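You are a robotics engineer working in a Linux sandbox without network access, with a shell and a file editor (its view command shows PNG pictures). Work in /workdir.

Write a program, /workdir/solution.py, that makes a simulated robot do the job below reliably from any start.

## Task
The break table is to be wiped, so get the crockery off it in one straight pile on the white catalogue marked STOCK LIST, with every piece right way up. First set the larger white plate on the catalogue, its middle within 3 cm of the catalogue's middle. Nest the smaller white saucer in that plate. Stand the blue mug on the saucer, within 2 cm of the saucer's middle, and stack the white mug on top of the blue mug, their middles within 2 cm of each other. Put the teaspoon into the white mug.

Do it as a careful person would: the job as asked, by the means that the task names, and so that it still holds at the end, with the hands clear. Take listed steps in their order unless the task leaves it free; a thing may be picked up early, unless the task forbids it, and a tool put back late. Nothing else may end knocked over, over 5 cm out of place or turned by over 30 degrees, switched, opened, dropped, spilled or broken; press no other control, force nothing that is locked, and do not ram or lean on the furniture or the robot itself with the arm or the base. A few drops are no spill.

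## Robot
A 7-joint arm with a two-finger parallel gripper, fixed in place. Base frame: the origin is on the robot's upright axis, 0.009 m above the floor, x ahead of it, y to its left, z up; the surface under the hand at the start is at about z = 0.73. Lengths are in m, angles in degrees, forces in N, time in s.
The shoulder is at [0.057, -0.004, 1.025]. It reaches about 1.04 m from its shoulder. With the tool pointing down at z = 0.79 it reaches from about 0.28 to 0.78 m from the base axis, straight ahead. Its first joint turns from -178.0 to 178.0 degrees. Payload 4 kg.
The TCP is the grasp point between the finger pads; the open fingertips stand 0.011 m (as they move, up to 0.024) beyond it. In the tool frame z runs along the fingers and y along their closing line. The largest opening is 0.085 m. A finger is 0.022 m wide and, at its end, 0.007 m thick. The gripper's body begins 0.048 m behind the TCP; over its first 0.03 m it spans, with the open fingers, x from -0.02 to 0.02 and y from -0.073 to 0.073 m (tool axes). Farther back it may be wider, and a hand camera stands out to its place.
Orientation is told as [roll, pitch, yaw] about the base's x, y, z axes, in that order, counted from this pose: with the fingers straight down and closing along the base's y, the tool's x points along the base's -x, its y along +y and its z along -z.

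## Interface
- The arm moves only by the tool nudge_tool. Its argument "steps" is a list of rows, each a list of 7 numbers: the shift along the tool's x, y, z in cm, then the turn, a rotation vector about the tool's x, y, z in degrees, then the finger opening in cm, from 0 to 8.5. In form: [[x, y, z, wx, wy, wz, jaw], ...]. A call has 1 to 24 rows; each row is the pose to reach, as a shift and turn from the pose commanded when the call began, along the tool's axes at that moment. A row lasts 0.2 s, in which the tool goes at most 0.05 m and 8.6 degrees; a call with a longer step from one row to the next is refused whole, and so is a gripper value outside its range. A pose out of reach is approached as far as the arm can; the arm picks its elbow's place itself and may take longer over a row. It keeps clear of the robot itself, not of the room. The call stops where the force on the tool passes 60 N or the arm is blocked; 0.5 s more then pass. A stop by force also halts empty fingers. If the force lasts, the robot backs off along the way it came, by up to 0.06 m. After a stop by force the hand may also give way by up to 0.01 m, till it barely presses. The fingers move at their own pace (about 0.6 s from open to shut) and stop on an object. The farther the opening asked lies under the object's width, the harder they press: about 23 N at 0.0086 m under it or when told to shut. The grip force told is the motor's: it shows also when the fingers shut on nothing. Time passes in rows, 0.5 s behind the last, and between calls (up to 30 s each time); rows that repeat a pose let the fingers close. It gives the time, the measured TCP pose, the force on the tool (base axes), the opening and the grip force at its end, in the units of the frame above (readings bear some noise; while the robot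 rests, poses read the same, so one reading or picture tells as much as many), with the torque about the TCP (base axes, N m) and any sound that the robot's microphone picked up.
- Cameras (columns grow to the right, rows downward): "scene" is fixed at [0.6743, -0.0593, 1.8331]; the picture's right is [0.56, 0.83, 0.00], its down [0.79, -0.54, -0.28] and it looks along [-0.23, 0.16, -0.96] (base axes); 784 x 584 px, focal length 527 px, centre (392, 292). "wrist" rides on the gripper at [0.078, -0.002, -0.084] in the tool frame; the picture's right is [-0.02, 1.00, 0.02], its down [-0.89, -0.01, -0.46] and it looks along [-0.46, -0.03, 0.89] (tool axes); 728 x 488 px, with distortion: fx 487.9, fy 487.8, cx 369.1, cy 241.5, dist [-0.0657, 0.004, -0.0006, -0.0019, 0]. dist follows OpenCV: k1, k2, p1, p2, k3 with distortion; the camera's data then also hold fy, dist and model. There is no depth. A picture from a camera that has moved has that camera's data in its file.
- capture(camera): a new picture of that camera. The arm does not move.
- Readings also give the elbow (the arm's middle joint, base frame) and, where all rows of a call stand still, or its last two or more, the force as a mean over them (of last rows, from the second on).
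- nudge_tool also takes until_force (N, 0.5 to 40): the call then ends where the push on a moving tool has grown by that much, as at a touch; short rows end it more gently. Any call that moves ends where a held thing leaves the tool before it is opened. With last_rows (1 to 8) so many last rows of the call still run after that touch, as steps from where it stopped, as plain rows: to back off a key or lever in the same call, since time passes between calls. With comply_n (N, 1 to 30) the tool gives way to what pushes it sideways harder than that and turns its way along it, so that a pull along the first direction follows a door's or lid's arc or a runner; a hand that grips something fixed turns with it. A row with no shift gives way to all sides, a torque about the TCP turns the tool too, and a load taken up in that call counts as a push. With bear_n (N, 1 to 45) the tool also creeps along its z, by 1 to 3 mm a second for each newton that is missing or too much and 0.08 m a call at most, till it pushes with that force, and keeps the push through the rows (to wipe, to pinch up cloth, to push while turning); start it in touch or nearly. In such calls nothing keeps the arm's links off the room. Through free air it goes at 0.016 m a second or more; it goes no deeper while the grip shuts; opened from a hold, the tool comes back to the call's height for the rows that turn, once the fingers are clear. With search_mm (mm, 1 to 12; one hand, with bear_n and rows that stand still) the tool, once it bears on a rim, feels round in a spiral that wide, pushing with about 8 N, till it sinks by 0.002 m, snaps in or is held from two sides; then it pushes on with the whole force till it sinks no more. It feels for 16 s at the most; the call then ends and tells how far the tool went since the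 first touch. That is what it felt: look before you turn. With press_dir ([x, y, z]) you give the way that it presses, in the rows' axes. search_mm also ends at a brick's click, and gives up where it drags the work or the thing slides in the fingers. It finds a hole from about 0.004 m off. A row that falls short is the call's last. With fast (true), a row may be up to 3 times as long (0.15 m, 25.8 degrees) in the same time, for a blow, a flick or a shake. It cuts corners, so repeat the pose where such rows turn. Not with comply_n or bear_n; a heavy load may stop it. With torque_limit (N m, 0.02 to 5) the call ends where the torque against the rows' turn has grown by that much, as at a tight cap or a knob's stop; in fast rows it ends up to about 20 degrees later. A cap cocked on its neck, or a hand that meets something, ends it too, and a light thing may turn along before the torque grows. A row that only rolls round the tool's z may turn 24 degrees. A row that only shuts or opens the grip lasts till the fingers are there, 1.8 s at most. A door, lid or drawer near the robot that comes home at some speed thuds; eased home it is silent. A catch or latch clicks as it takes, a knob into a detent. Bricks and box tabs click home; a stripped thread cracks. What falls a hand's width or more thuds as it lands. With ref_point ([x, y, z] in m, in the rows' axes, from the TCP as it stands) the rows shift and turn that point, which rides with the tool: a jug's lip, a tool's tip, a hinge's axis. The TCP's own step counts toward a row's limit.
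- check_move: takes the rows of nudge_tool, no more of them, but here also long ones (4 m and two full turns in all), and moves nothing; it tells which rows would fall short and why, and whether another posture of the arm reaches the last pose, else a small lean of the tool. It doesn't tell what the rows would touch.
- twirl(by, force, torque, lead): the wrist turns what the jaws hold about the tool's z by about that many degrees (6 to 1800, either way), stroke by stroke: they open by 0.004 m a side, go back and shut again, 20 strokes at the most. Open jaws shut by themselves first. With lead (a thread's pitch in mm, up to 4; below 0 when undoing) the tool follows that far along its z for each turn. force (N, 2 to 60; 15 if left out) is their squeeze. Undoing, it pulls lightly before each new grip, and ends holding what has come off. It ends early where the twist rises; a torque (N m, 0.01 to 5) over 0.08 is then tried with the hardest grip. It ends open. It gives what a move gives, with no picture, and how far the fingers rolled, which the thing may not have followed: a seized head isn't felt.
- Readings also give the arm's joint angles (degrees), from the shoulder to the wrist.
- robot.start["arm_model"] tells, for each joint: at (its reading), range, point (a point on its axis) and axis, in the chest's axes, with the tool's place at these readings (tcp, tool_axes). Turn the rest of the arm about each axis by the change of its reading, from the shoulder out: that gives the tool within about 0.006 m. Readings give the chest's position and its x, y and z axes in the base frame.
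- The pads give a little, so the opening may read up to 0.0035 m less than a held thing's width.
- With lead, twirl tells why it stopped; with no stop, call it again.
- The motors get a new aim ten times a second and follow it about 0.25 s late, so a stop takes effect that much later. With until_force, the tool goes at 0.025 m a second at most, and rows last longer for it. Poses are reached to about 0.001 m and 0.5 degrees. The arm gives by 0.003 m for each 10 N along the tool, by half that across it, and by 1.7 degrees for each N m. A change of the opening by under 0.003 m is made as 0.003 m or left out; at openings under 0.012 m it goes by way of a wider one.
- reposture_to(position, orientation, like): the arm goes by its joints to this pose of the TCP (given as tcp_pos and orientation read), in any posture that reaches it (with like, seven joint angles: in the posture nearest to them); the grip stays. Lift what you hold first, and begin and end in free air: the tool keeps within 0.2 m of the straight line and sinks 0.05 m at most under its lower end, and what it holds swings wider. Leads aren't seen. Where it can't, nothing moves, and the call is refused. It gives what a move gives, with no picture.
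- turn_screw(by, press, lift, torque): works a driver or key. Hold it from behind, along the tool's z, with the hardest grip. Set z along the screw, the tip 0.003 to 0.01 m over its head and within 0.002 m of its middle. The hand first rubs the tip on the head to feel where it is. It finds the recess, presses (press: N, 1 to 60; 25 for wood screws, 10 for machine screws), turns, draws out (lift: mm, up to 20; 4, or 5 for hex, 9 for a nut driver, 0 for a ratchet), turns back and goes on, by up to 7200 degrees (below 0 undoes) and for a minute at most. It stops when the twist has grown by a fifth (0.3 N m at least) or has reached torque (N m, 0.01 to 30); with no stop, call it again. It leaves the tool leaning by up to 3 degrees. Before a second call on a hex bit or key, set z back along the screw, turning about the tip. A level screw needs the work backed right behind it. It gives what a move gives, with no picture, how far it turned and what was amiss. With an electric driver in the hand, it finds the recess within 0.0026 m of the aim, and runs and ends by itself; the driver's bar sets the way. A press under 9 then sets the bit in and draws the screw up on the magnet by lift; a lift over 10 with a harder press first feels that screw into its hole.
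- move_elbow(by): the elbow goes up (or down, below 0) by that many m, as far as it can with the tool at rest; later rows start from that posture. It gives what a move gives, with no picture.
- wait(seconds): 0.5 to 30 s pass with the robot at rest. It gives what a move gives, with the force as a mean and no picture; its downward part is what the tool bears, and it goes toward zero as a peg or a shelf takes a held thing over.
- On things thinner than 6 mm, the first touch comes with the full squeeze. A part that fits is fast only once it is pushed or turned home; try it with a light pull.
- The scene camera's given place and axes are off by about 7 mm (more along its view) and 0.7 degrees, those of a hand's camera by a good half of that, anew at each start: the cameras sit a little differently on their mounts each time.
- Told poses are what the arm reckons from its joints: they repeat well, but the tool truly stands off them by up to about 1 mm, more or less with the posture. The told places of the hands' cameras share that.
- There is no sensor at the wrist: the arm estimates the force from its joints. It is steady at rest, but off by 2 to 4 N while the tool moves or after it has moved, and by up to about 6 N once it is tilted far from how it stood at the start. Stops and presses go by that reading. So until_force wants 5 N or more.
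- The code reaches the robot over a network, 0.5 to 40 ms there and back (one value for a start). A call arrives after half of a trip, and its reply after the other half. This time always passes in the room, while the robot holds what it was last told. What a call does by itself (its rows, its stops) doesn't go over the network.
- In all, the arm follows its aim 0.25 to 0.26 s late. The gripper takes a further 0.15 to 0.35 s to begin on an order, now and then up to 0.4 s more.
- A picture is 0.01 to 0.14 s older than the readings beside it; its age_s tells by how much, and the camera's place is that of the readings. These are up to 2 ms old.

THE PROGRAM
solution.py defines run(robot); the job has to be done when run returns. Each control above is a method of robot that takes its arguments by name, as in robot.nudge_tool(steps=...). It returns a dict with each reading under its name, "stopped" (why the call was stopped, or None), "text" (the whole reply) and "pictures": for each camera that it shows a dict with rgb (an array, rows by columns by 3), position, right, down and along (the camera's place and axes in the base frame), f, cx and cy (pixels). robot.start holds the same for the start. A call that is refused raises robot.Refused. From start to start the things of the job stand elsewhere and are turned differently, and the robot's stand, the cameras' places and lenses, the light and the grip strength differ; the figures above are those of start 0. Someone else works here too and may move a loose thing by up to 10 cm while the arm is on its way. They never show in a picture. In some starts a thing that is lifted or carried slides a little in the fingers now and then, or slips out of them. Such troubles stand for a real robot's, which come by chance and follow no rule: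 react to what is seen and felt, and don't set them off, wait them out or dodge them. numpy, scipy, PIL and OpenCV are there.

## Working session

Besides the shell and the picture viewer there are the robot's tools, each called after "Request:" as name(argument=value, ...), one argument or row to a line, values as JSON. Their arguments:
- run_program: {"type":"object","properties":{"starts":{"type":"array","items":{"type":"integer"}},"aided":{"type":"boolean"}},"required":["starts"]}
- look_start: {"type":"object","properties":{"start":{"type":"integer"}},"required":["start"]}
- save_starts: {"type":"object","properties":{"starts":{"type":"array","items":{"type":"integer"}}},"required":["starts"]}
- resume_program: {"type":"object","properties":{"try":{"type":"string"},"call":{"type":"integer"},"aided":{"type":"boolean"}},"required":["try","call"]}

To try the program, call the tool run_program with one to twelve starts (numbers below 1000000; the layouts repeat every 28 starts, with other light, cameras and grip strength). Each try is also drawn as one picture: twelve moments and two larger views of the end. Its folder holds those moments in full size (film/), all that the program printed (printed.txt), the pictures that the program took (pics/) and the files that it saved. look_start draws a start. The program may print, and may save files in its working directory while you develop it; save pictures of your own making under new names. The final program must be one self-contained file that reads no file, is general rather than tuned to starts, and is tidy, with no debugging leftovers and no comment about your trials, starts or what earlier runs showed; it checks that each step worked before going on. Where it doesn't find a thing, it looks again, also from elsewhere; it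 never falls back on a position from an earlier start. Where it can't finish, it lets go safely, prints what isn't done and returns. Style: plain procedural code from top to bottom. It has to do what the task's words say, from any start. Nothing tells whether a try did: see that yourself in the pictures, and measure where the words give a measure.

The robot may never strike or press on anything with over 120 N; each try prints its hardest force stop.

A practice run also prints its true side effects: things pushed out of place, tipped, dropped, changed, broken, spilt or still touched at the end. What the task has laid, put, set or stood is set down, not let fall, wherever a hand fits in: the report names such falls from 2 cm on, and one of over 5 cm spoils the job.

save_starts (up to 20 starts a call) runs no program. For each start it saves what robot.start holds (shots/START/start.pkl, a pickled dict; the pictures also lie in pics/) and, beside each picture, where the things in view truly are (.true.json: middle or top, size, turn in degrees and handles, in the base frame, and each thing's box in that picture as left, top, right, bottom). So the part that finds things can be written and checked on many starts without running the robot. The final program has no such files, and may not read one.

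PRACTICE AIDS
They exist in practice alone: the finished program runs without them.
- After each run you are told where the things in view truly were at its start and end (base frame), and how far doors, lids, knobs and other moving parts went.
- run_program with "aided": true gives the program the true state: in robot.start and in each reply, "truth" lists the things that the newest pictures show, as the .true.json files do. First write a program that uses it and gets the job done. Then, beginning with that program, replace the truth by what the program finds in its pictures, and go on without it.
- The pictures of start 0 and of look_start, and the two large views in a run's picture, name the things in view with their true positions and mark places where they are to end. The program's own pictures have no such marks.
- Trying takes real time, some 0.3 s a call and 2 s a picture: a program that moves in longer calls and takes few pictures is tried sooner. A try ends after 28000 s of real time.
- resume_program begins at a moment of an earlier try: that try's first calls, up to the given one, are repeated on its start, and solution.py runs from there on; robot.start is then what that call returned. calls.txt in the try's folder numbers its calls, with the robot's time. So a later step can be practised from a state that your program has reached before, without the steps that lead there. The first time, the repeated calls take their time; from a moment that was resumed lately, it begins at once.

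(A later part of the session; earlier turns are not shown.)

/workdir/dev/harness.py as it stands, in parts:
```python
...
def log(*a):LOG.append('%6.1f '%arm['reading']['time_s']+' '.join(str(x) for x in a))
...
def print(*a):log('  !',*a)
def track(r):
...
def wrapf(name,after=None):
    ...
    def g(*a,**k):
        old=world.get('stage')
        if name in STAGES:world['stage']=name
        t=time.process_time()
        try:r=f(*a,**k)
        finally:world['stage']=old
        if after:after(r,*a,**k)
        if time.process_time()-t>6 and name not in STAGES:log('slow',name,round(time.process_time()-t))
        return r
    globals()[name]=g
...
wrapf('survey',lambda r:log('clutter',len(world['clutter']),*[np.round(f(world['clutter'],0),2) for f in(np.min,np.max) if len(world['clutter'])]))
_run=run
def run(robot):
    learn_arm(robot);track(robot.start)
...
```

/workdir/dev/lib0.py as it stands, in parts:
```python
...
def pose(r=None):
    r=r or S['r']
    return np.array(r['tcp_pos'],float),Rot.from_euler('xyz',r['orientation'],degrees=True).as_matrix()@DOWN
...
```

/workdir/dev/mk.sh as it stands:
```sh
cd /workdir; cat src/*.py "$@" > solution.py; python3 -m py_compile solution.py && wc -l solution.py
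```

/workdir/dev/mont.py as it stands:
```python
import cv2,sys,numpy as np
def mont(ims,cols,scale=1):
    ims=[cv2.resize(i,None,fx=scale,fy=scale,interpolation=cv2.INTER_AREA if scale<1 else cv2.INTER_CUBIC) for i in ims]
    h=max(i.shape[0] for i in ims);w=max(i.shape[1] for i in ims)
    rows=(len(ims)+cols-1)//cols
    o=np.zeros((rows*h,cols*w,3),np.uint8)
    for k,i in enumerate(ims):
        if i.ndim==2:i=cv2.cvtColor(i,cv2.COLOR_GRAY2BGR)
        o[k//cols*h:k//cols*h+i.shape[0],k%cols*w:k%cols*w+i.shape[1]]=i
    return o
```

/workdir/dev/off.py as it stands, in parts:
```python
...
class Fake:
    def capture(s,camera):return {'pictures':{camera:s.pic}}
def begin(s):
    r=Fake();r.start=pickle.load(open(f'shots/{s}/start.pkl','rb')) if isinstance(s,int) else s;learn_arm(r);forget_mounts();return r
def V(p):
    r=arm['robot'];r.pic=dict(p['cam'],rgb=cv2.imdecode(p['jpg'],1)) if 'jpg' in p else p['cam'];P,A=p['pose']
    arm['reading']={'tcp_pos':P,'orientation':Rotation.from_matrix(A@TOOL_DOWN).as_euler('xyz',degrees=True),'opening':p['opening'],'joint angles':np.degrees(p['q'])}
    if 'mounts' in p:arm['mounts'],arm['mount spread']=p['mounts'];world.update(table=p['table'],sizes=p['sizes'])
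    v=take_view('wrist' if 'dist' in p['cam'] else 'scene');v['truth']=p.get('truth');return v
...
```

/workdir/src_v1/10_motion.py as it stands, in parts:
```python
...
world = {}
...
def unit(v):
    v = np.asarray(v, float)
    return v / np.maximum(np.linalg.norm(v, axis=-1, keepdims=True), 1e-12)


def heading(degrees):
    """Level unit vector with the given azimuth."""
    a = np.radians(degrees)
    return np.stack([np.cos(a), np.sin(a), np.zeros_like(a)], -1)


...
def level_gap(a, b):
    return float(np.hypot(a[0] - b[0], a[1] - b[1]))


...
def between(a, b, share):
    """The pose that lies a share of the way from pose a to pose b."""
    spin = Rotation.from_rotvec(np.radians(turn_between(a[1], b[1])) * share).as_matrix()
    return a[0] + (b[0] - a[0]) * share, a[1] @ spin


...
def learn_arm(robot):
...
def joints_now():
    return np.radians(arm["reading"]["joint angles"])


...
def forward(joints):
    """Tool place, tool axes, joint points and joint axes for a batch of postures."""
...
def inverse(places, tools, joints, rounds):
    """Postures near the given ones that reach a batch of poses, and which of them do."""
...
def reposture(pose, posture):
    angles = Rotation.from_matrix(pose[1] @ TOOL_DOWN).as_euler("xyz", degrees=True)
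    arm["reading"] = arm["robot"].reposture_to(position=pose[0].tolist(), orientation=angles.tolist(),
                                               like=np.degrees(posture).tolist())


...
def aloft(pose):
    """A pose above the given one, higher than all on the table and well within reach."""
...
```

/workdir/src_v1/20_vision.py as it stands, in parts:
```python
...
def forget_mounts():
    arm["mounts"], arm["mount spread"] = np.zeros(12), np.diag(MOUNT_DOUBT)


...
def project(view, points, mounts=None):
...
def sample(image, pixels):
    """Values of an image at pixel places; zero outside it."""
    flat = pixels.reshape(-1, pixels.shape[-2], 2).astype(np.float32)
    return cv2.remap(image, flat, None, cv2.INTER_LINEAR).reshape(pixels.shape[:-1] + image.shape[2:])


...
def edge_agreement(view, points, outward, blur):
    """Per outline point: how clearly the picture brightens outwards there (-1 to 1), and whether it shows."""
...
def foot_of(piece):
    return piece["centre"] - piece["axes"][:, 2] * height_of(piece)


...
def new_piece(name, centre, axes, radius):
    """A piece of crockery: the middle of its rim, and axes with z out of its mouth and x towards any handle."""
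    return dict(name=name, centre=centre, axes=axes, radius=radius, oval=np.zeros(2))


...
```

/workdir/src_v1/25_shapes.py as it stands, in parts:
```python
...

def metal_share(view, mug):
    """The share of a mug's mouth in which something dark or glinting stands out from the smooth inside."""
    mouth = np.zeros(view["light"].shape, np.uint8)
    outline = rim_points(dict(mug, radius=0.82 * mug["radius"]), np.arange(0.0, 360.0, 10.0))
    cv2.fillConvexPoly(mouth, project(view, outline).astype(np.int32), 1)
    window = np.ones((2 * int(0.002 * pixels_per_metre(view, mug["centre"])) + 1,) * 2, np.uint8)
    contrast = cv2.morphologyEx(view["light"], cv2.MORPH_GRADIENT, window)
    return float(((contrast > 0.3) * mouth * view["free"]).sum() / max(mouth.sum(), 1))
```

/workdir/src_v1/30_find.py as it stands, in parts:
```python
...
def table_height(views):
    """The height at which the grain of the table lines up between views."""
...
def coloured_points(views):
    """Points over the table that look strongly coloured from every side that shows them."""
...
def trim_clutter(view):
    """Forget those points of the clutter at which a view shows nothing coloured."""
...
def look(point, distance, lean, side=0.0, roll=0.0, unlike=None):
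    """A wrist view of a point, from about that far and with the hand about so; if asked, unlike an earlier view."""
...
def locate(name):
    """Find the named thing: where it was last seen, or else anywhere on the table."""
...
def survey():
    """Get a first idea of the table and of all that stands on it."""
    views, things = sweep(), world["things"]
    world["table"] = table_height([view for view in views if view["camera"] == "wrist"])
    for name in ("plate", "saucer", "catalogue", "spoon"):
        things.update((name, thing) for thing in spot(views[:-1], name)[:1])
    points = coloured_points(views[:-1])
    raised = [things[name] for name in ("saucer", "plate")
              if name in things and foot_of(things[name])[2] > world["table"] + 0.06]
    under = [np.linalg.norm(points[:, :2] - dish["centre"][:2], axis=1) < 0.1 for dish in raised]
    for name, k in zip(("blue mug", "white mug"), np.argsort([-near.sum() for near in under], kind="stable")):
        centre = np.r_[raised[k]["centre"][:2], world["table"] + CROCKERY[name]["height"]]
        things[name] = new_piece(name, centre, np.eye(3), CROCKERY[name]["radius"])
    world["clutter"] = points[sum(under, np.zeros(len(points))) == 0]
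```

View /workdir/runs/011_start0/film.png

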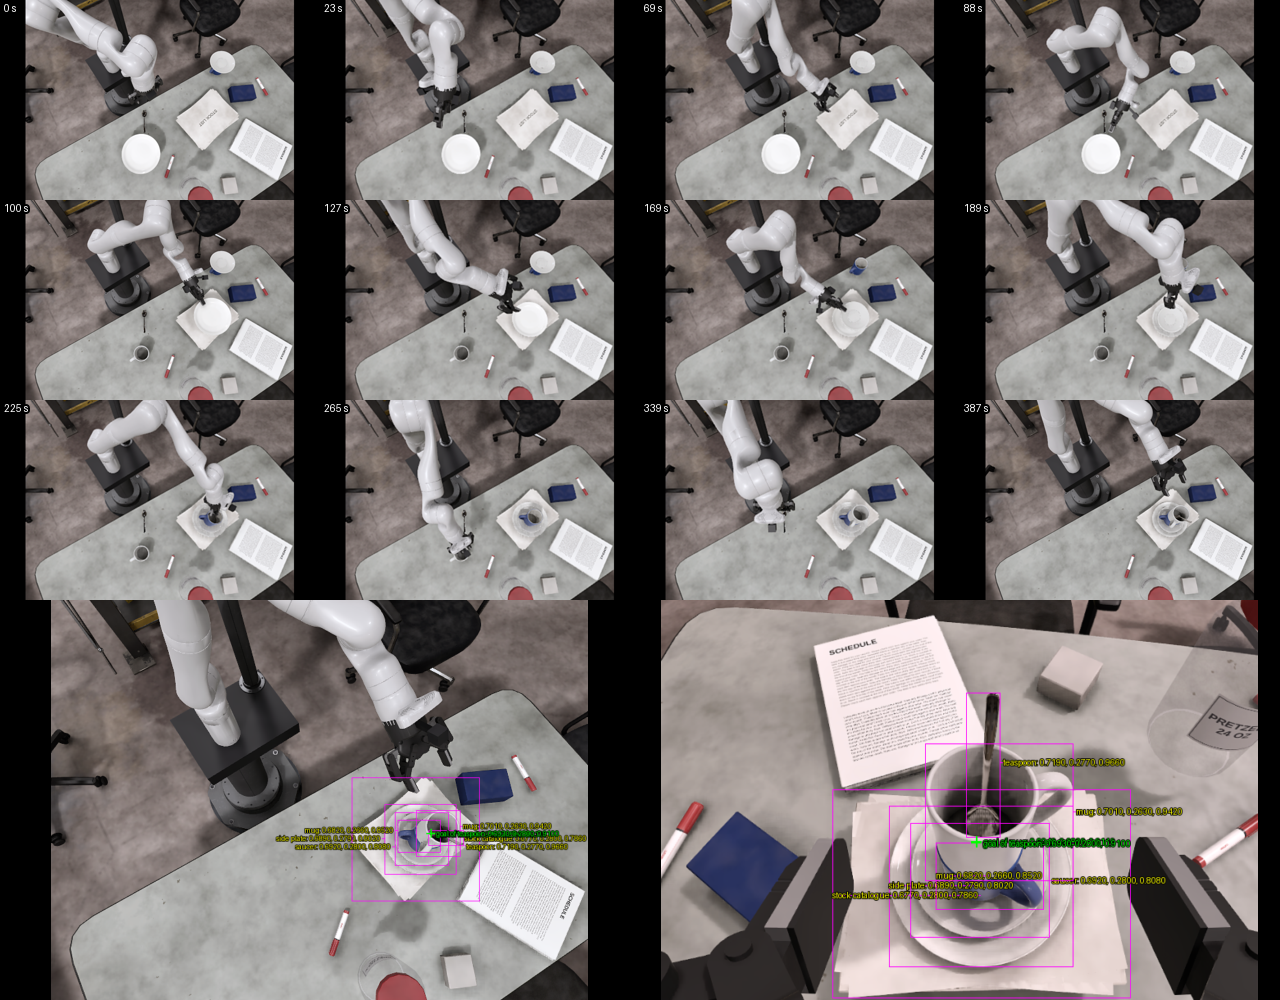

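```bash
cd /workdir; python3 - <<'E'
s=open('src/30_find.py').read()
s=s.replace('''    points = coloured_points(views[:-1])
''','''    locate("saucer")
    world["table"] = table_height([view for view in views if view["camera"] == "wrist"] + things["saucer"]["views"])
    points = coloured_points(views[:-1])
''')
s=s.replace('''    world["clutter"] = points[sum(under, np.zeros(len(points))) == 0]
''','''    world["clutter"] = points[sum(under, np.zeros(len(points))) == 0]
    for view in things["saucer"]["views"]:
        trim_clutter(view)
''')
open('src/30_find.py','w').write(s)
s=open('dev/harness.py').read()
s=s.replace('''    finally:
        pickle''','''    finally:
        try:verdict(robot)
        except Exception as e:log('  ! no verdict',repr(e))
        pickle''')
s=s.replace('''_run=run
''','''def verdict(robot):
    if not LAST:return
    tl=[x[2]['tilt'] for k,x in LAST.items() if 'mug' in k]
    robot.wait(seconds=20);track(robot.capture(camera='scene'));track(robot.capture(camera='wrist'))
    g=lambda n:[x[2] for k,x in LAST.items() if n in k]
    M=sorted(g('mug'),key=lambda t:t['centre'][2]);L=g('stock')+g('plate')+g('saucer')+M+g('spoon')
    C=[np.array(t['centre'])-(heading(t['yaw'])*t['size'][0]*.1545 if t['name']=='mug' else 0) for t in L]
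    d=np.array([level_gap(a,b) for a,b in zip(C,C[1:])])*1e3;z=np.diff([c[2] for c in C])*1e3;T=[t['tilt'] for t in L]
    ok=(d<[30,20,20,20,40]).all() and (abs(z-[16,6,44,92,24])<[6,4,6,9,15]).all() and max(T[:5])<9
    log('  ! VERDICT','ok' if ok else 'BAD',d.round().astype(int),z.round().astype(int),T,tl)
_run=run
''').replace("[-420:]","[-330:]")
open('dev/harness.py','w').write(s)
E
cat > dev/lg.sh <<'E'
# lg.sh rundir from to
awk -v a=${2:-0} -v b=${3:-99999} '$1>=a && $1<=b' /workdir/runs/$1/log.txt | grep -v 'slow' | sed -E 's/([^0-9])0\./\1./g; s/stopped in row/row/; s/: the force on the tool ch.*//; s/, /,/g' | tr -s ' ' | cut -c1-165
E
sh dev/mk.sh dev/harness.py
```

```text
1438 solution.py
```

Request:
run_program(
  starts=[1,2,3,5,7,8,9,10,11,12,14,25],
  aided=true,
)

```text
start 1: the program ran to its end; ended at 407 s after 156 calls; force stops 0; side effects: none; picture: runs/012_start1/film.png
truly, at the start (base frame, m): side plate middle [0.668, -0.077, 0.845], turned -84.0 degrees; stock catalogue middle [0.661, 0.345, 0.795], turned -76.0 degrees; saucer middle [0.411, 0.581, 0.843], turned -84.0 degrees; mug middle [0.412, 0.563, 0.787], turned -84.0 degrees; mug middle [0.67, -0.094, 0.787], turned -84.0 degrees; teaspoon middle [0.52, 0.119, 0.747], turned -151.0 degrees
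truly, at the end (base frame, m): side plate middle [0.664, 0.345, 0.812], turned -34.0 degrees; stock catalogue middle [0.661, 0.345, 0.796], turned -76.0 degrees; saucer middle [0.663, 0.345, 0.818], turned -128.0 degrees; mug middle [0.659, 0.329, 0.862], turned -105.0 degrees; mug middle [0.677, 0.333, 0.953], turned -47.0 degrees; teaspoon middle [0.685, 0.357, 0.975], turned -150.0 degrees
 386.5   ! Done.
 386.5   ! VERDICT ok [ 3  1  1  1 23] [16  6 44 91 22] [0, 0, 0, 0, 3, 64] [0, 3]

start 2: the program ran to its end; ended at 432 s after 161 calls; force stops 0; side effects: none; picture: runs/012_start2/film.png
truly, at the start (base frame, m): side plate middle [0.727, -0.456, 0.86], turned -89.0 degrees; stock catalogue middle [0.758, -0.026, 0.809], turned -81.0 degrees; saucer middle [0.525, 0.237, 0.859], turned -89.0 degrees; mug middle [0.525, 0.219, 0.802], turned -89.0 degrees; mug middle [0.727, -0.474, 0.802], turned -89.0 degrees; teaspoon middle [0.522, -0.277, 0.76], turned 40.0 degrees; marker box middle [0.743, -0.047, 0.779], turned -81.0 degrees
truly, at the end (base frame, m): side plate middle [0.766, -0.03, 0.827], turned -86.0 degrees; stock catalogue middle [0.758, -0.026, 0.81], turned -81.0 degrees; saucer middle [0.767, -0.031, 0.833], turned -100.0 degrees; mug middle [0.762, -0.048, 0.878], turned -108.0 degrees; mug middle [0.781, -0.045, 0.97], turned -49.0 degrees; teaspoon middle [0.787, -0.042, 0.993], turned 148.0 degrees; pencil box middle [0.716, 0.298, 0.829], turned 178.0 degrees
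 411.1   ! Done.
 411.1   ! VERDICT ok [ 9  1  1  2 21] [17  6 45 92 23] [0, 0, 0, 0, 2, 64] [0, 2]

start 3: the program ran to its end; ended at 90 s after 29 calls; force stops 0; side effects: none; picture: runs/012_start3/film.png
truly, at the start (base frame, m): side plate middle [0.675, -0.174, 0.83], turned -85.0 degrees; stock catalogue middle [0.673, 0.237, 0.781], turned -77.0 degrees; saucer middle [0.432, 0.47, 0.828], turned -85.0 degrees; mug middle [0.433, 0.452, 0.774], turned -85.0 degrees; mug middle [0.677, -0.192, 0.774], turned -85.0 degrees; teaspoon middle [0.455, -0.087, 0.734], turned -76.0 degrees
truly, at the end (base frame, m): side plate middle [0.675, -0.174, 0.83], turned -85.0 degrees; stock catalogue middle [0.673, 0.237, 0.781], turned -77.0 degrees; saucer middle [0.432, 0.47, 0.828], turned -85.0 degrees; mug middle [0.433, 0.452, 0.774], turned -85.0 degrees; teaspoon middle [0.455, -0.087, 0.734], turned -76.0 degrees
  69.2   ! CRASH Traceback (most recent call last):
  File "solution.py", line 318, in travel
    reposture(hi
  69.2   ! VERDICT BAD [411 688   1 689 237] [ 49  -2 -54   0 -40] [0, 0, 0, 0, 0, 0] [0, 0]

start 5: the program ran to its end; ended at 451 s after 164 calls; force stops 0; side effects: none; picture: runs/012_start5/film.png
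truly, at the start (base frame, m): side plate middle [0.644, -0.26, 0.836], turned -96.0 degrees; stock catalogue middle [0.722, 0.154, 0.786], turned -88.0 degrees; saucer middle [0.525, 0.436, 0.835], turned -96.0 degrees; mug middle [0.523, 0.418, 0.779], turned -96.0 degrees; mug middle [0.642, -0.278, 0.779], turned -96.0 degrees; teaspoon middle [0.568, -0.057, 0.738], turned -16.0 degrees; marker box middle [0.705, 0.136, 0.756], turned -88.0 degrees
truly, at the end (base frame, m): side plate middle [0.725, 0.154, 0.803], turned -46.0 degrees; stock catalogue middle [0.722, 0.154, 0.787], turned -88.0 degrees; saucer middle [0.729, 0.155, 0.81], turned -132.0 degrees; mug middle [0.721, 0.139, 0.853], turned -124.0 degrees; mug middle [0.739, 0.138, 0.945], turned -61.0 degrees; teaspoon middle [0.565, -0.056, 0.738], turned -16.0 degrees
 419.3   ! spoon: the spoon slipped out of the fingers
 430.8   ! Done.
 430.8   ! VERDICT BAD [  3   4   2   1 267] [  16    7   43   92 -207] [0, 0, 0, 0, 1, 0] [0, 1]

start 7: the program ran to its end; ended at 478 s after 174 calls; force stops 0; side effects: none; picture: runs/012_start7/film.png
truly, at the start (base frame, m): side plate middle [0.679, -0.355, 0.818], turned -91.0 degrees; stock catalogue middle [0.719, 0.052, 0.769], turned -83.0 degrees; saucer middle [0.505, 0.307, 0.816], turned -91.0 degrees; mug middle [0.504, 0.29, 0.762], turned -91.0 degrees; teaspoon middle [0.557, -0.234, 0.723], turned -104.0 degrees
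truly, at the end (base frame, m): side plate middle [0.704, 0.043, 0.785], turned -62.0 degrees; stock catalogue middle [0.719, 0.052, 0.77], turned -83.0 degrees; saucer middle [0.706, 0.044, 0.791], turned -137.0 degrees; mug middle [0.704, 0.027, 0.834], turned -99.0 degrees; mug middle [0.716, 0.029, 0.922], turned -60.0 degrees; teaspoon middle [0.726, 0.054, 0.944], turned -148.0 degrees
 457.7   ! Done.
 457.7   ! VERDICT ok [17  2  1  1 21] [15  6 43 88 22] [0, 0, 0, 0, 2, 64] [0, 2]

start 8: the program ran to its end; ended at 463 s after 178 calls; force stops 0; side effects: none; picture: runs/012_start8/film.png
truly, at the start (base frame, m): side plate middle [0.704, 0.009, 0.828], turned -83.0 degrees; stock catalogue middle [0.69, 0.419, 0.779], turned -75.0 degrees; saucer middle [0.443, 0.644, 0.827], turned -83.0 degrees; mug middle [0.445, 0.626, 0.772], turned -83.0 degrees; mug middle [0.706, -0.008, 0.772], turned -83.0 degrees; teaspoon middle [0.597, 0.22, 0.733], turned -9.0 degrees
truly, at the end (base frame, m): side plate middle [0.685, 0.409, 0.796], turned 0.0 degrees; stock catalogue middle [0.689, 0.418, 0.781], turned -75.0 degrees; saucer middle [0.685, 0.409, 0.802], turned -110.0 degrees; mug middle [0.681, 0.392, 0.845], turned -103.0 degrees; mug middle [0.699, 0.398, 0.933], turned -41.0 degrees; teaspoon middle [0.695, 0.429, 0.955], turned -119.0 degrees; empty snack jar middle [0.943, 0.188, 0.843], turned -18.0 degrees
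 442.8   ! Done.
 442.8   ! VERDICT ok [10  0  0  1 22] [15  6 43 88 22] [0, 0, 0, 0, 3, 64] [0, 3]

start 9: the program ran to its end; ended at 527 s after 206 calls; force stops 0; side effects: none; picture: runs/012_start9/film.png
truly, at the start (base frame, m): side plate middle [0.732, -0.359, 0.835], turned -85.0 degrees; stock catalogue middle [0.734, 0.056, 0.786], turned -77.0 degrees; saucer middle [0.493, 0.293, 0.833], turned -86.0 degrees; mug middle [0.494, 0.275, 0.779], turned -85.0 degrees; mug middle [0.733, -0.376, 0.779], turned -85.0 degrees; teaspoon middle [0.549, -0.013, 0.739], turned 139.0 degrees
truly, at the end (base frame, m): side plate middle [0.737, 0.057, 0.803], turned -42.0 degrees; stock catalogue middle [0.733, 0.055, 0.787], turned -77.0 degrees; saucer middle [0.739, 0.06, 0.809], turned -132.0 degrees; mug middle [0.737, 0.044, 0.852], turned -103.0 degrees; mug middle [0.753, 0.047, 0.94], turned -52.0 degrees; teaspoon middle [0.767, 0.048, 0.965], turned 154.0 degrees; pencil box middle [0.704, 0.335, 0.758], turned -122.0 degrees
 506.2   ! Done.
 506.2   ! VERDICT ok [ 4  4  2  1 28] [16  6 43 88 25] [0, 0, 0, 0, 4, 70] [0, 4]

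start 10: the program ran to its end; ended at 409 s after 158 calls; force stops 0; side effects: none; picture: runs/012_start10/film.png
truly, at the start (base frame, m): side plate middle [0.678, -0.089, 0.835], turned -92.0 degrees; stock catalogue middle [0.73, 0.329, 0.784], turned -84.0 degrees; saucer middle [0.516, 0.598, 0.833], turned -92.0 degrees; mug middle [0.515, 0.581, 0.777], turned -92.0 degrees; mug middle [0.677, -0.107, 0.777], turned -92.0 degrees; teaspoon middle [0.47, -0.075, 0.737], turned 92.0 degrees
truly, at the end (base frame, m): side plate middle [0.734, 0.331, 0.802], turned -47.0 degrees; stock catalogue middle [0.73, 0.329, 0.786], turned -84.0 degrees; saucer middle [0.737, 0.331, 0.808], turned -124.0 degrees; mug middle [0.728, 0.319, 0.851], turned -127.0 degrees; mug middle [0.75, 0.318, 0.942], turned -52.0 degrees; teaspoon middle [0.748, 0.332, 0.959], turned 173.0 degrees
 388.2   ! Done.
 388.2   ! VERDICT ok [4 3 3 1 9] [16  6 43 91 17] [0, 0, 0, 0, 3, 55] [0, 3]

start 11: the program ran to its end; ended at 458 s after 176 calls; force stops 0; side effects: none; picture: runs/012_start11/film.png
truly, at the start (base frame, m): side plate middle [0.707, -0.073, 0.824], turned -86.0 degrees; stock catalogue middle [0.71, 0.34, 0.774], turned -78.0 degrees; saucer middle [0.471, 0.577, 0.822], turned -85.0 degrees; mug middle [0.472, 0.56, 0.767], turned -86.0 degrees; mug middle [0.709, -0.091, 0.767], turned -86.0 degrees; teaspoon middle [0.704, 0.084, 0.728], turned -90.0 degrees
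truly, at the end (base frame, m): side plate middle [0.714, 0.341, 0.791], turned -38.0 degrees; stock catalogue middle [0.71, 0.34, 0.776], turned -78.0 degrees; saucer middle [0.716, 0.343, 0.797], turned -120.0 degrees; mug middle [0.712, 0.326, 0.84], turned -105.0 degrees; mug middle [0.728, 0.33, 0.93], turned -47.0 degrees; teaspoon middle [0.728, 0.361, 0.953], turned -120.0 degrees
 437.1   ! Done.
 437.1   ! VERDICT ok [ 4  3  1  1 22] [15  6 43 90 23] [0, 0, 0, 0, 0, 67] [0, 0]

start 12: the program ran to its end; ended at 429 s after 164 calls; force stops 0; side effects: none; picture: runs/012_start12/film.png
truly, at the start (base frame, m): side plate middle [0.643, -0.117, 0.859], turned -92.0 degrees; stock catalogue middle [0.691, 0.313, 0.807], turned -84.0 degrees; saucer middle [0.468, 0.586, 0.857], turned -92.0 degrees; mug middle [0.468, 0.568, 0.8], turned -92.0 degrees; mug middle [0.642, -0.135, 0.8], turned -92.0 degrees; teaspoon middle [0.473, 0.238, 0.758], turned 8.0 degrees
truly, at the end (base frame, m): side plate middle [0.7, 0.313, 0.825], turned -45.0 degrees; stock catalogue middle [0.691, 0.313, 0.808], turned -84.0 degrees; saucer middle [0.701, 0.316, 0.831], turned -125.0 degrees; mug middle [0.691, 0.301, 0.876], turned -127.0 degrees; mug middle [0.714, 0.301, 0.97], turned -53.0 degrees; teaspoon middle [0.723, 0.326, 0.992], turned -157.0 degrees
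 408.6   ! Done.
 408.6   ! VERDICT ok [ 9  3  1  1 23] [17  6 45 94 22] [0, 0, 0, 0, 2, 65] [0, 2]

start 14: the program ran to its end; ended at 5794 s after 1699 calls; force stops 0; side effects: none; picture: runs/012_start14/film.png
truly, at the start (base frame, m): side plate middle [0.716, -0.244, 0.848], turned -84.0 degrees; stock catalogue middle [0.704, 0.177, 0.797], turned -76.0 degrees; saucer middle [0.452, 0.41, 0.846], turned -84.0 degrees; mug middle [0.453, 0.393, 0.79], turned -84.0 degrees; mug middle [0.718, -0.262, 0.79], turned -84.0 degrees; teaspoon middle [0.593, -0.036, 0.75], turned 174.0 degrees
truly, at the end (base frame, m): side plate middle [0.706, 0.177, 0.815], turned -46.0 degrees; stock catalogue middle [0.704, 0.177, 0.799], turned -76.0 degrees; saucer middle [0.708, 0.179, 0.821], turned -106.0 degrees; mug middle [0.484, 0.314, 0.79], turned -83.0 degrees; mug middle [0.718, -0.262, 0.79], turned -84.0 degrees; teaspoon middle [0.593, -0.036, 0.75], turned 174.0 degrees; pencil box middle [0.639, 0.458, 0.769], turned -59.0 degrees
is no longer where it was
5207.9   ! blue mug: the blue mug is not to be seen
5546.5   ! blue mug: the blue mug is not to be seen
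5770.9   ! blue mug: the blue mug is no longer where it was
5773.7   ! Not done: blue mug, white mug, spoon
5773.7   ! VERDICT BAD [  2   3 273 622 242] [ 16   6 -31   0 -40] [0, 0, 0, 0, 0, 0] [0, 0]

start 25: the program ran to its end; ended at 531 s after 198 calls; force stops 0; side effects: none; picture: runs/012_start25/film.png
truly, at the start (base frame, m): side plate middle [0.694, -0.139, 0.87], turned -93.0 degrees; stock catalogue middle [0.751, 0.288, 0.819], turned -85.0 degrees; saucer middle [0.534, 0.565, 0.868], turned -93.0 degrees; mug middle [0.533, 0.547, 0.811], turned -93.0 degrees; mug middle [0.693, -0.157, 0.811], turned -93.0 degrees; teaspoon middle [0.529, -0.122, 0.77], turned 160.0 degrees
truly, at the end (base frame, m): side plate middle [0.757, 0.288, 0.836], turned -50.0 degrees; stock catalogue middle [0.751, 0.289, 0.82], turned -85.0 degrees; saucer middle [0.76, 0.291, 0.842], turned -115.0 degrees; mug middle [0.752, 0.274, 0.887], turned -117.0 degrees; mug middle [0.772, 0.275, 0.98], turned -56.0 degrees; teaspoon middle [0.785, 0.286, 1.004], turned 174.0 degrees
 510.3   ! Done.
 510.3   ! VERDICT ok [ 6  4  1  2 24] [16  6 45 93 24] [0, 0, 0, 0, 3, 65] [0, 3]
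```

```bash
cd /workdir; for s in 2 8 9 14; do echo == $s; grep '~' runs/012_start$s/log.txt | grep -v 'set_down\|put_spoon' | head -5 | cut -c1-150; done; grep -A30 CRASH runs/012_start3/log.txt | grep -v '^    \|^$' | cut -c1-200; grep -h metal runs/012_*/log.txt | awk '{printf "%s ",$4}'; echo; sh dev/lg.sh 012_start14 190 480 | grep -v 'reposture\|send'
```

```text
== 2
== 8
 127.8   ~ carry side plate world [-6.  0. 33.] hand [-3. -3. -5.] yaw -83.0 -83.0 tilt 1 3
== 9
 123.9   ~ carry side plate world [ -4. 413.  -3.] hand [-1. -1. -5.] yaw -85.0 -41.0 tilt 2 2
 480.2   ~ carry teaspoon world [226.  59.   7.] hand [5. 0. 3.] yaw 140.0 154.0 tilt 0 72
== 14
 217.2   ~ carry saucer world [ 260. -236.  -12.] hand [1. 1. 6.] yaw -84.0 -106.0 tilt 1 2
 272.0   ~ locate mug0 world [ 17. -44.   0.] hand [ 156.   20. -165.] yaw -84.0 -84.0 tilt 0 0
 275.6   ~ take_piece mug0 world [ 14. -35.   0.] hand [-202.   16.  104.] yaw -84.0 -83.0 tilt 0 0
  69.2   ! CRASH Traceback (most recent call last):
  File "solution.py", line 318, in travel
  File "solution.py", line 1395, in g
  File "solution.py", line 274, in reposture
Refused: it found no way there; nothing moved
During handling of the above exception, another exception occurred:
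Traceback (most recent call last):
  File "solution.py", line 1432, in run
  File "solution.py", line 1332, in run
  File "solution.py", line 1395, in g
0.529 0.268 0.485 0.349 0.562 0.46 0.569 0.389 0.611 0.36 0.602 0.297 0.365 0.144 0.549 0.379 0.686 0.477 0.556 0.464 
 217.2 ~ carry saucer world [ 260. -236. -12.] hand [1. 1. 6.] yaw -84.0 -106.0 tilt 1 2
 217.2 held 23 saucer [.713,.173,.878] err [ 1.2 -.9 -.1] tilt 1.8/2 yaw 79 sup [.97 1. ] su 1.9 size .991 | expected err [-4.2 3.3 3.5] tilt .3/2 yaw 81
 224.5 ~ set_down saucer world [ 1. . -19.] hand [ . -7. -3.] yaw -107.0 -107.0 tilt 11 3
 245.7 measure 25 saucer [.709,.18,.83] err [ 1.2 .9 -1.2] tilt .4/0 yaw 106 sup [1. 1.] su .6 size .991
 272.0 ~ locate mug0 world [ 17. -44. .] hand [ 156. 20. -165.] yaw -84.0 -84.0 tilt 0 0
 272.0 measure 27 blue mug [.454,.412,.822] err [-13.7 46.6 -15.2] tilt 1.7/0 yaw -0 sup [1. 1.] su 3.9 size 1.053
 272.0 route 1095 .02 [ 39. 30. -22. 101. 38. 31. -49.]
 275.6 ~ take_piece mug0 world [ 14. -35. .] hand [-202. 16. 104.] yaw -84.0 -83.0 tilt 0 0
 286.9 ! blue mug: the blue mug is no longer where it was
 304.3 measure 30 FAILED blue mug [.485,.33,.822] err [ 3. -1. -15.5] tilt 1.3/0 yaw 83 sup [1.] su .0 size 1.053
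 332.6 measure 32 FAILED blue mug [.485,.33,.822] err [ 2.4 -1.1 -15.3] tilt 1.5/0 yaw 83 sup [1.] su .0 size 1.053
 354.7 measure 34 FAILED blue mug [.483,.339,.825] err [ 2. 7. -12.1] tilt 1.0/0 yaw 83 sup [.99] su .0 size 1.053
 377.1 measure 36 FAILED blue mug [.494,.329,.826] err [ 13. -2.6 -11.8] tilt .9/0 yaw 83 sup [1.] su .0 size 1.053
 377.1 inspect FAILED blue mug [.45 .41 .82] 37
 377.1 route 4 0 [ 25. 2. -11. 101. 141. -60. -17.]
 393.2 spot blue mug ['blue mug [.49,.34,.811] err [ 8.7 8.3 -26.9] tilt .6/0 yaw 83 sup [1.] su .0 size 1.053'] 1
 426.5 measure 46 FAILED blue mug [.483,.334,.823] err [ 3.6 1. -14.5] tilt 2.9/0 yaw 83 sup [1.] su .0 size 1.053
 453.9 measure 48 FAILED blue mug [.483,.334,.823] err [ 4. .6 -14.8] tilt 3.8/0 yaw 83 sup [1.] su .0 size 1.053
 477.0 measure 50 FAILED blue mug [.484,.344,.827] err [ 2.5 12.3 -10.7] tilt .9/0 yaw 83 sup [1.] su .0 size 1.053
```

```bash
cd /workdir; ls -l --time-style=+%H:%M runs/012_*/log.txt | awk '{printf "%s %s; ", $6,$7}' | sed 's/runs.012_start//g; s/.log.txt//g'; echo; tail -9 runs/012_start3/calls.txt | cut -c1-260; grep -h slow runs/012_start14/log.txt | awk '{a[$3]+=$4;n[$3]++} END{for(k in a)print k,a[k],n[k]}'; grep -h slow runs/012_start1/log.txt; cat > dev/m3.py <<'E'
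exec(open('dev/off.py').read())
ims=[]
for s in(5,1,2,7,9,10):
    P=pickle.load(open(f'runs/012_start{s}/p.pkl','rb'))
    ims+=[cv2.imdecode(p['jpg'],1)[0:320,200:520,::-1] for p in P[-2:]]
cv2.imwrite('/tmp/m.png',mont(ims,6,.8))
E
python3 dev/m3.py
```

```text
20:53 1; 20:52 10; 20:53 11; 20:51 12; 01:34 14; 20:52 2; 20:54 25; 20:44 3; 20:52 5; 20:54 7; 20:53 8; 20:56 9; 
19 60.7 s nudge_tool
20 60.7 s capture
21 64.1 s nudge_tool
22 64.1 s capture
23 66.2 s nudge_tool
24 69.2 s reposture_to
25 89.7 s wait
26 89.7 s capture
27 89.8 s capture
inspect 43 4
sightings 4521 115
spot 4587 25
  27.8 slow sightings 8
  27.8 slow spot 8
  27.8 slow spot 13
 321.0 slow inspect 7
```

View /tmp/m.png

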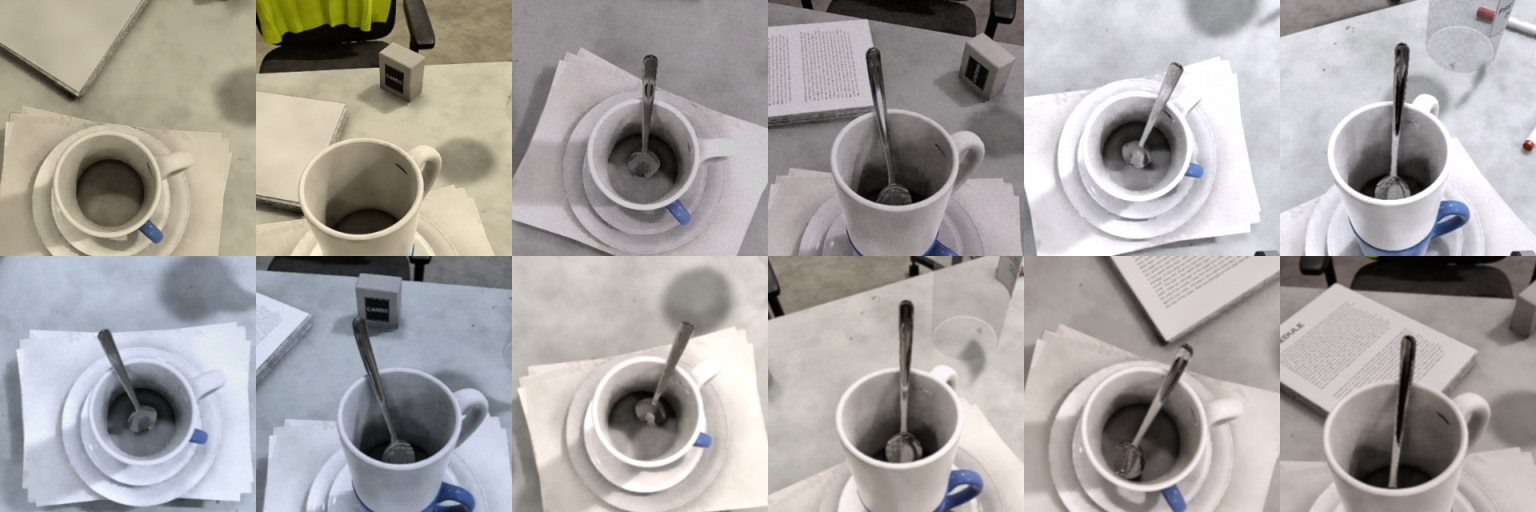

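```bash
cd /workdir; grep -v '^    [a-z^]' runs/012_start3/log.txt | grep -v 'spot\|File' | cut -c1-170; grep -A3 'in travel' runs/012_start3/log.txt | tail -4; python3 - <<'E'
s=open('src/25_shapes.py').read()
a=s.index("def metal_share(")
s=s[:a]+'''def handle_in_mug(views, mug):
    """How clearly (0 to 1) all the views show a spoon's handle that rises from a mug's floor and leans on its rim."""
    rests = mug["centre"] + 0.85 * mug["radius"] * heading(np.arange(0.0, 360.0, 2.0)) @ mug["axes"].T
    ticks = np.arange(-0.03, 0.031, 0.006)
    feet = foot_of(mug) + np.array([(x, y, 0) for x in ticks for y in ticks]) @ mug["axes"].T
    along = unit(rests[:, None] - feet)[:, :, None]
    spines = (rests[:, None, None] + along * np.linspace(-0.025, 0.03, 16)[:, None]).reshape(-1, 16, 3)
    sides = []
    for view in views:
        across = unit(np.cross(along.reshape(-1, 1, 3), spines - view["position"]))
        for sign in (-1, 1):
            sides.append(edge_agreement(view, spines + sign * 0.004 * across, sign * across, 2.0)[0].mean(1))
    return float(np.min(sides, 0).max())
'''
open('src/25_shapes.py','w').write(s)
E
cat > dev/t8.py <<'E'
exec(open('dev/off.py').read())
begin(3);P=pickle.load(open(f'runs/012_start3/p.pkl','rb'));print([np.degrees(p['q']).round() for p in P[-3:]])
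for s in(5,1,2,7,8,9,10,11,12,25):
    begin(s);P=pickle.load(open(f'runs/012_start{s}/p.pkl','rb'));o=[]
    for l in open(f'runs/012_start{s}/log.txt'):
        w=l.split()
        if w[1]=='measure' and w[3]=='white':
            vs=[V(p) for p in P[int(w[2]):int(w[2])+2]];c=np.array(eval(l[l.index('['):l.index(']')+1]));t=time.time()
            o.append(round(handle_in_mug(vs,new_piece('white mug',c,np.eye(3),.0382*float(w[-1]))),2))
    print(s,o,round(time.time()-t,1))
E
python3 dev/t8.py
```

```text
   0.0 route 4 0 [ 36.   3.   1. 106. 139. -56. -13.]
  10.8     reposture [ 46.   2.  11. 106. 138. -56. -12.] None
  23.2 table 0.7395 [0.727]
  23.2 slow sightings 8
  59.2     reposture [49. 13. -3. 82.  1. 60. -0.] None
  69.2     reposture [49.  8. -3. 78.  1. 78. -0.] None
  69.2   ! CRASH Traceback (most recent call last):
    ~~~~~~~~~^^^^^^^^^^^^^^^
          ~^^^^^^^^
                     ~~~~~~~~~~~~~~~~~~~~~~~~~^^^^^^^^^^^^^^^^^^^^^^^^^^^^^^^^^^^^^^^^^^^^^^^^^^^^^^^^
                                               like=np.degrees(posture).tolist())
                                               ^^^^^^^^^^^^^^^^^^^^^^^^^^^^^^^^^^
           ~~~~~~~~~~~~^^
Refused: it found no way there; nothing moved

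During handling of the above exception, another exception occurred:

Traceback (most recent call last):
Refused: it found no way there; nothing moved

  69.2   ! VERDICT BAD [411 688   1 689 237] [ 49  -2 -54   0 -40] [0, 0, 0, 0, 0, 0] [0, 0]
  File "solution.py", line 323, in travel
    reposture(high, posture)
    ~~~~~~~~~^^^^^^^^^^^^^^^
  File "solution.py", line 1395, in g
[array([-18.,   0.,  63., 108., 138., -56., -12.]), array([48., 15., -3., 93.,  1., 47., -0.]), array([  4.,  20., -29., 125., -84.,  20.,  36.])]
5 [0.29, 0.23, 0.25] 0.5
1 [0.27, 0.26, 0.67] 0.4
2 [0.18, 0.12, 0.42] 0.4
7 [0.12, 0.24, 0.61] 0.4
8 [0.18, 0.27, 0.83] 0.4
9 [0.19, 0.14, 0.16, 0.74] 0.4
10 [0.21, 0.34, 0.81] 0.4
11 [0.27, 0.28, 0.53] 0.4
12 [0.21, 0.3, 0.62] 0.4
25 [0.24, 0.17, 0.78] 0.4
```

```bash
cd /workdir; python3 - <<'E'
s=open('src/25_shapes.py').read()
a=s.index("    sides = []\n    for view in views:\n        across = unit(np.cross(along")
s=s[:a]+'''    scores = []
    for view in views:
        across = unit(np.cross(along.reshape(-1, 1, 3), spines - view["position"]))
        lights = np.array([sample(view["light"], project(view, spines + aside * across))
                           for aside in (-0.0062, 0.0062, -0.003, -0.001, 0.001, 0.003)])
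        scores.append(np.clip((lights[:2].min(0) - lights[2:].min(0) - 0.05) / 0.2, 0, 1).mean(1))
    return float(np.min(scores, 0).max())
'''
s=s.replace("np.linspace(-0.025, 0.03, 16)","np.linspace(-0.02, 0.035, 16)")
open('src/25_shapes.py','w').write(s)
E
cat >> dev/t8.py <<'E'
begin(3);P=pickle.load(open(f'runs/012_start3/p.pkl','rb'));V(P[-1]);world.update(things={},clutter=np.zeros((0,3)))
def travel(pose,posture,blocks):
    print(pose[0],np.degrees(posture).round());high=aloft(pose)
    for share in np.linspace(0.2, 1, 5):
        place, axes = between(pose, high, share);q,ok=inverse(place[None], axes[None], posture[None], 8);posture=q[0]
    print(high[0],np.degrees(posture).round(),ok)
    for q0 in(joints_now(),np.radians([49,8,-3,78,1,78,0])):print(forward(np.linspace(q0,posture,7))[0].tolist().__repr__()[:0],forward(np.linspace(q0,posture,7))[0].T)
look(np.array([.432,.47,.838]),.27,45,roll=-85)
E
python3 dev/t8.py
```

```text
[array([-18.,   0.,  63., 108., 138., -56., -12.]), array([48., 15., -3., 93.,  1., 47., -0.]), array([  4.,  20., -29., 125., -84.,  20.,  36.])]
5 [0.25, 0.37, 0.38] 0.3
1 [0.27, 0.38, 0.95] 0.3
2 [0.25, 0.23, 0.72] 0.3
7 [0.26, 0.38, 0.96] 0.2
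8 [0.21, 0.35, 1.0] 0.2
9 [0.29, 0.22, 0.3, 1.0] 0.3
10 [0.28, 0.52, 1.0] 0.3
11 [0.33, 0.37, 0.87] 0.3
12 [0.28, 0.44, 1.0] 0.2
25 [0.34, 0.4, 0.98] 0.2
[0.32 0.42 0.96] [ 73.  17.  -3. 126.  87.  30. -36.]
[0.32 0.42 1.13] [ 68.   2.  -8. 106.  44.  45.  17.] [ True]
 [[0.41 0.35 0.3  0.27 0.28 0.3  0.32]
 [0.35 0.39 0.4  0.4  0.39 0.4  0.42]
 [0.96 0.97 0.97 0.98 1.   1.05 1.13]]
 [[0.35 0.35 0.36 0.36 0.35 0.34 0.32]
 [0.36 0.36 0.36 0.37 0.38 0.4  0.42]
 [1.17 1.15 1.14 1.14 1.13 1.13 1.13]]
```

```bash
cd /workdir; cat > dev/x1.py <<'E'

def experiment(robot):
    learn_arm(robot);forget_mounts();world.update({"table":.7395,"things":{},"sizes":{},"clutter":np.zeros((0,3))})
    def go(q):
        q=np.radians(q);p,A,_,_=forward(q[None])
        try:reposture((p[0],A[0]),q);r='ok'
        except robot.Refused as e:r=str(e)[:22]
        log('X',np.degrees(q).round(),r,np.degrees(joints_now()).round())
    N=[49,8,-3,78,1,78,0]
    for q in([68,2,-8,106,44,45,17],N,[78,-5,-8,110,44,45,17],N,[85,-10,0,115,44,45,17],N,[95,5,0,100,44,45,17],N,[60,-10,0,120,30,25,-90],N,[60,-10,0,120,30,25,90],[0,8,0,78,0,78,0],[-50,-10,0,110,0,45,0],[-70,-15,0,110,0,45,0],[-90,-15,0,110,0,45,0]):go(q)
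    log('X',robot.start['arm_model']['range'])
    LAST.clear()
E
sh dev/mk.sh dev/harness.py dev/x1.py; grep 'spot' runs/012_start3/log.txt | cut -c1-120; sed -n '15,30p' runs/012_start3/calls.txt | tr '\n' ';'
```

```text
1456 solution.py
  23.2 spot plate ['plate [0.678, -0.173, 0.799] err [  3.3   1.5 -40.6] tilt 0.8/0 yaw 85 sup [1.] su 0.0 size 1.000'] 
  23.2 spot saucer ['saucer [0.438, 0.471, 0.829] err [ 6.1  1.2 -8.7] tilt 1.6/0 yaw 85 sup [1.] su 0.0 size 1.000'] 3
  23.2 spot catalogue ['catalogue [0.675, 0.237, 0.782] err [ 1.8  0.4 -6. ] tilt 0.0/0 yaw -1 sup [0.86] su 0.0 size 0.
  23.2 slow spot 8
  23.2 spot spoon ['spoon [0.45, -0.084, 0.74] err [-4.6  2.8 12.5] tilt 0.0/0 yaw -1 sup [0.93] su 0.0 size 0.958'] 3
  23.2 slow spot 13
15 23.2 s capture;16 23.3 s capture;17 50.1 s nudge_tool;18 59.2 s reposture_to;19 60.7 s nudge_tool;20 60.7 s capture;21 64.1 s nudge_tool;22 64.1 s capture;23 66.2 s nudge_tool;24 69.2 s reposture_to;25 89.7 s wait;26 89.7 s capture;27 89.8 s capture;
```

Request:
resume_program(
  try="012_start3",
  call=24,
  aided=true,
)

```text
start 3: the program crashed; ended at 69 s after 0 calls; force stops 0; side effects: none; picture: runs/013_start3/film.png
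truly, at the start (base frame, m): side plate middle [0.675, -0.174, 0.83], turned -85.0 degrees; stock catalogue middle [0.673, 0.237, 0.781], turned -77.0 degrees; saucer middle [0.432, 0.47, 0.828], turned -85.0 degrees; mug middle [0.433, 0.452, 0.774], turned -85.0 degrees; mug middle [0.677, -0.192, 0.774], turned -85.0 degrees; teaspoon middle [0.455, -0.087, 0.734], turned -76.0 degrees
truly, at the end (base frame, m): side plate middle [0.675, -0.174, 0.83], turned -85.0 degrees; stock catalogue middle [0.673, 0.237, 0.781], turned -77.0 degrees; saucer middle [0.432, 0.47, 0.828], turned -85.0 degrees; mug middle [0.433, 0.452, 0.774], turned -85.0 degrees; teaspoon middle [0.455, -0.087, 0.734], turned -76.0 degrees
Traceback (most recent call last):
  File "solution.py", line 1420, in <module>
    wrapf('metal_share',lambda r,v,m:log('metal',v['n'],round(r,3)))
    ~~~~~^^^^^^^^^^^^^^^^^^^^^^^^^^^^^^^^^^^^^^^^^^^^^^^^^^^^^^^^^^^
  File "solution.py", line 1396, in wrapf
    f=globals()[name]
      ~~~~~~~~~^^^^^^
KeyError: 'metal_share'
```

```bash
cd /workdir; d=$(ls -d runs/013*); grep ' X ' $d/log.txt | tr -s ' '
```

```text
grep: runs/013_start3/log.txt: No such file or directory
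```

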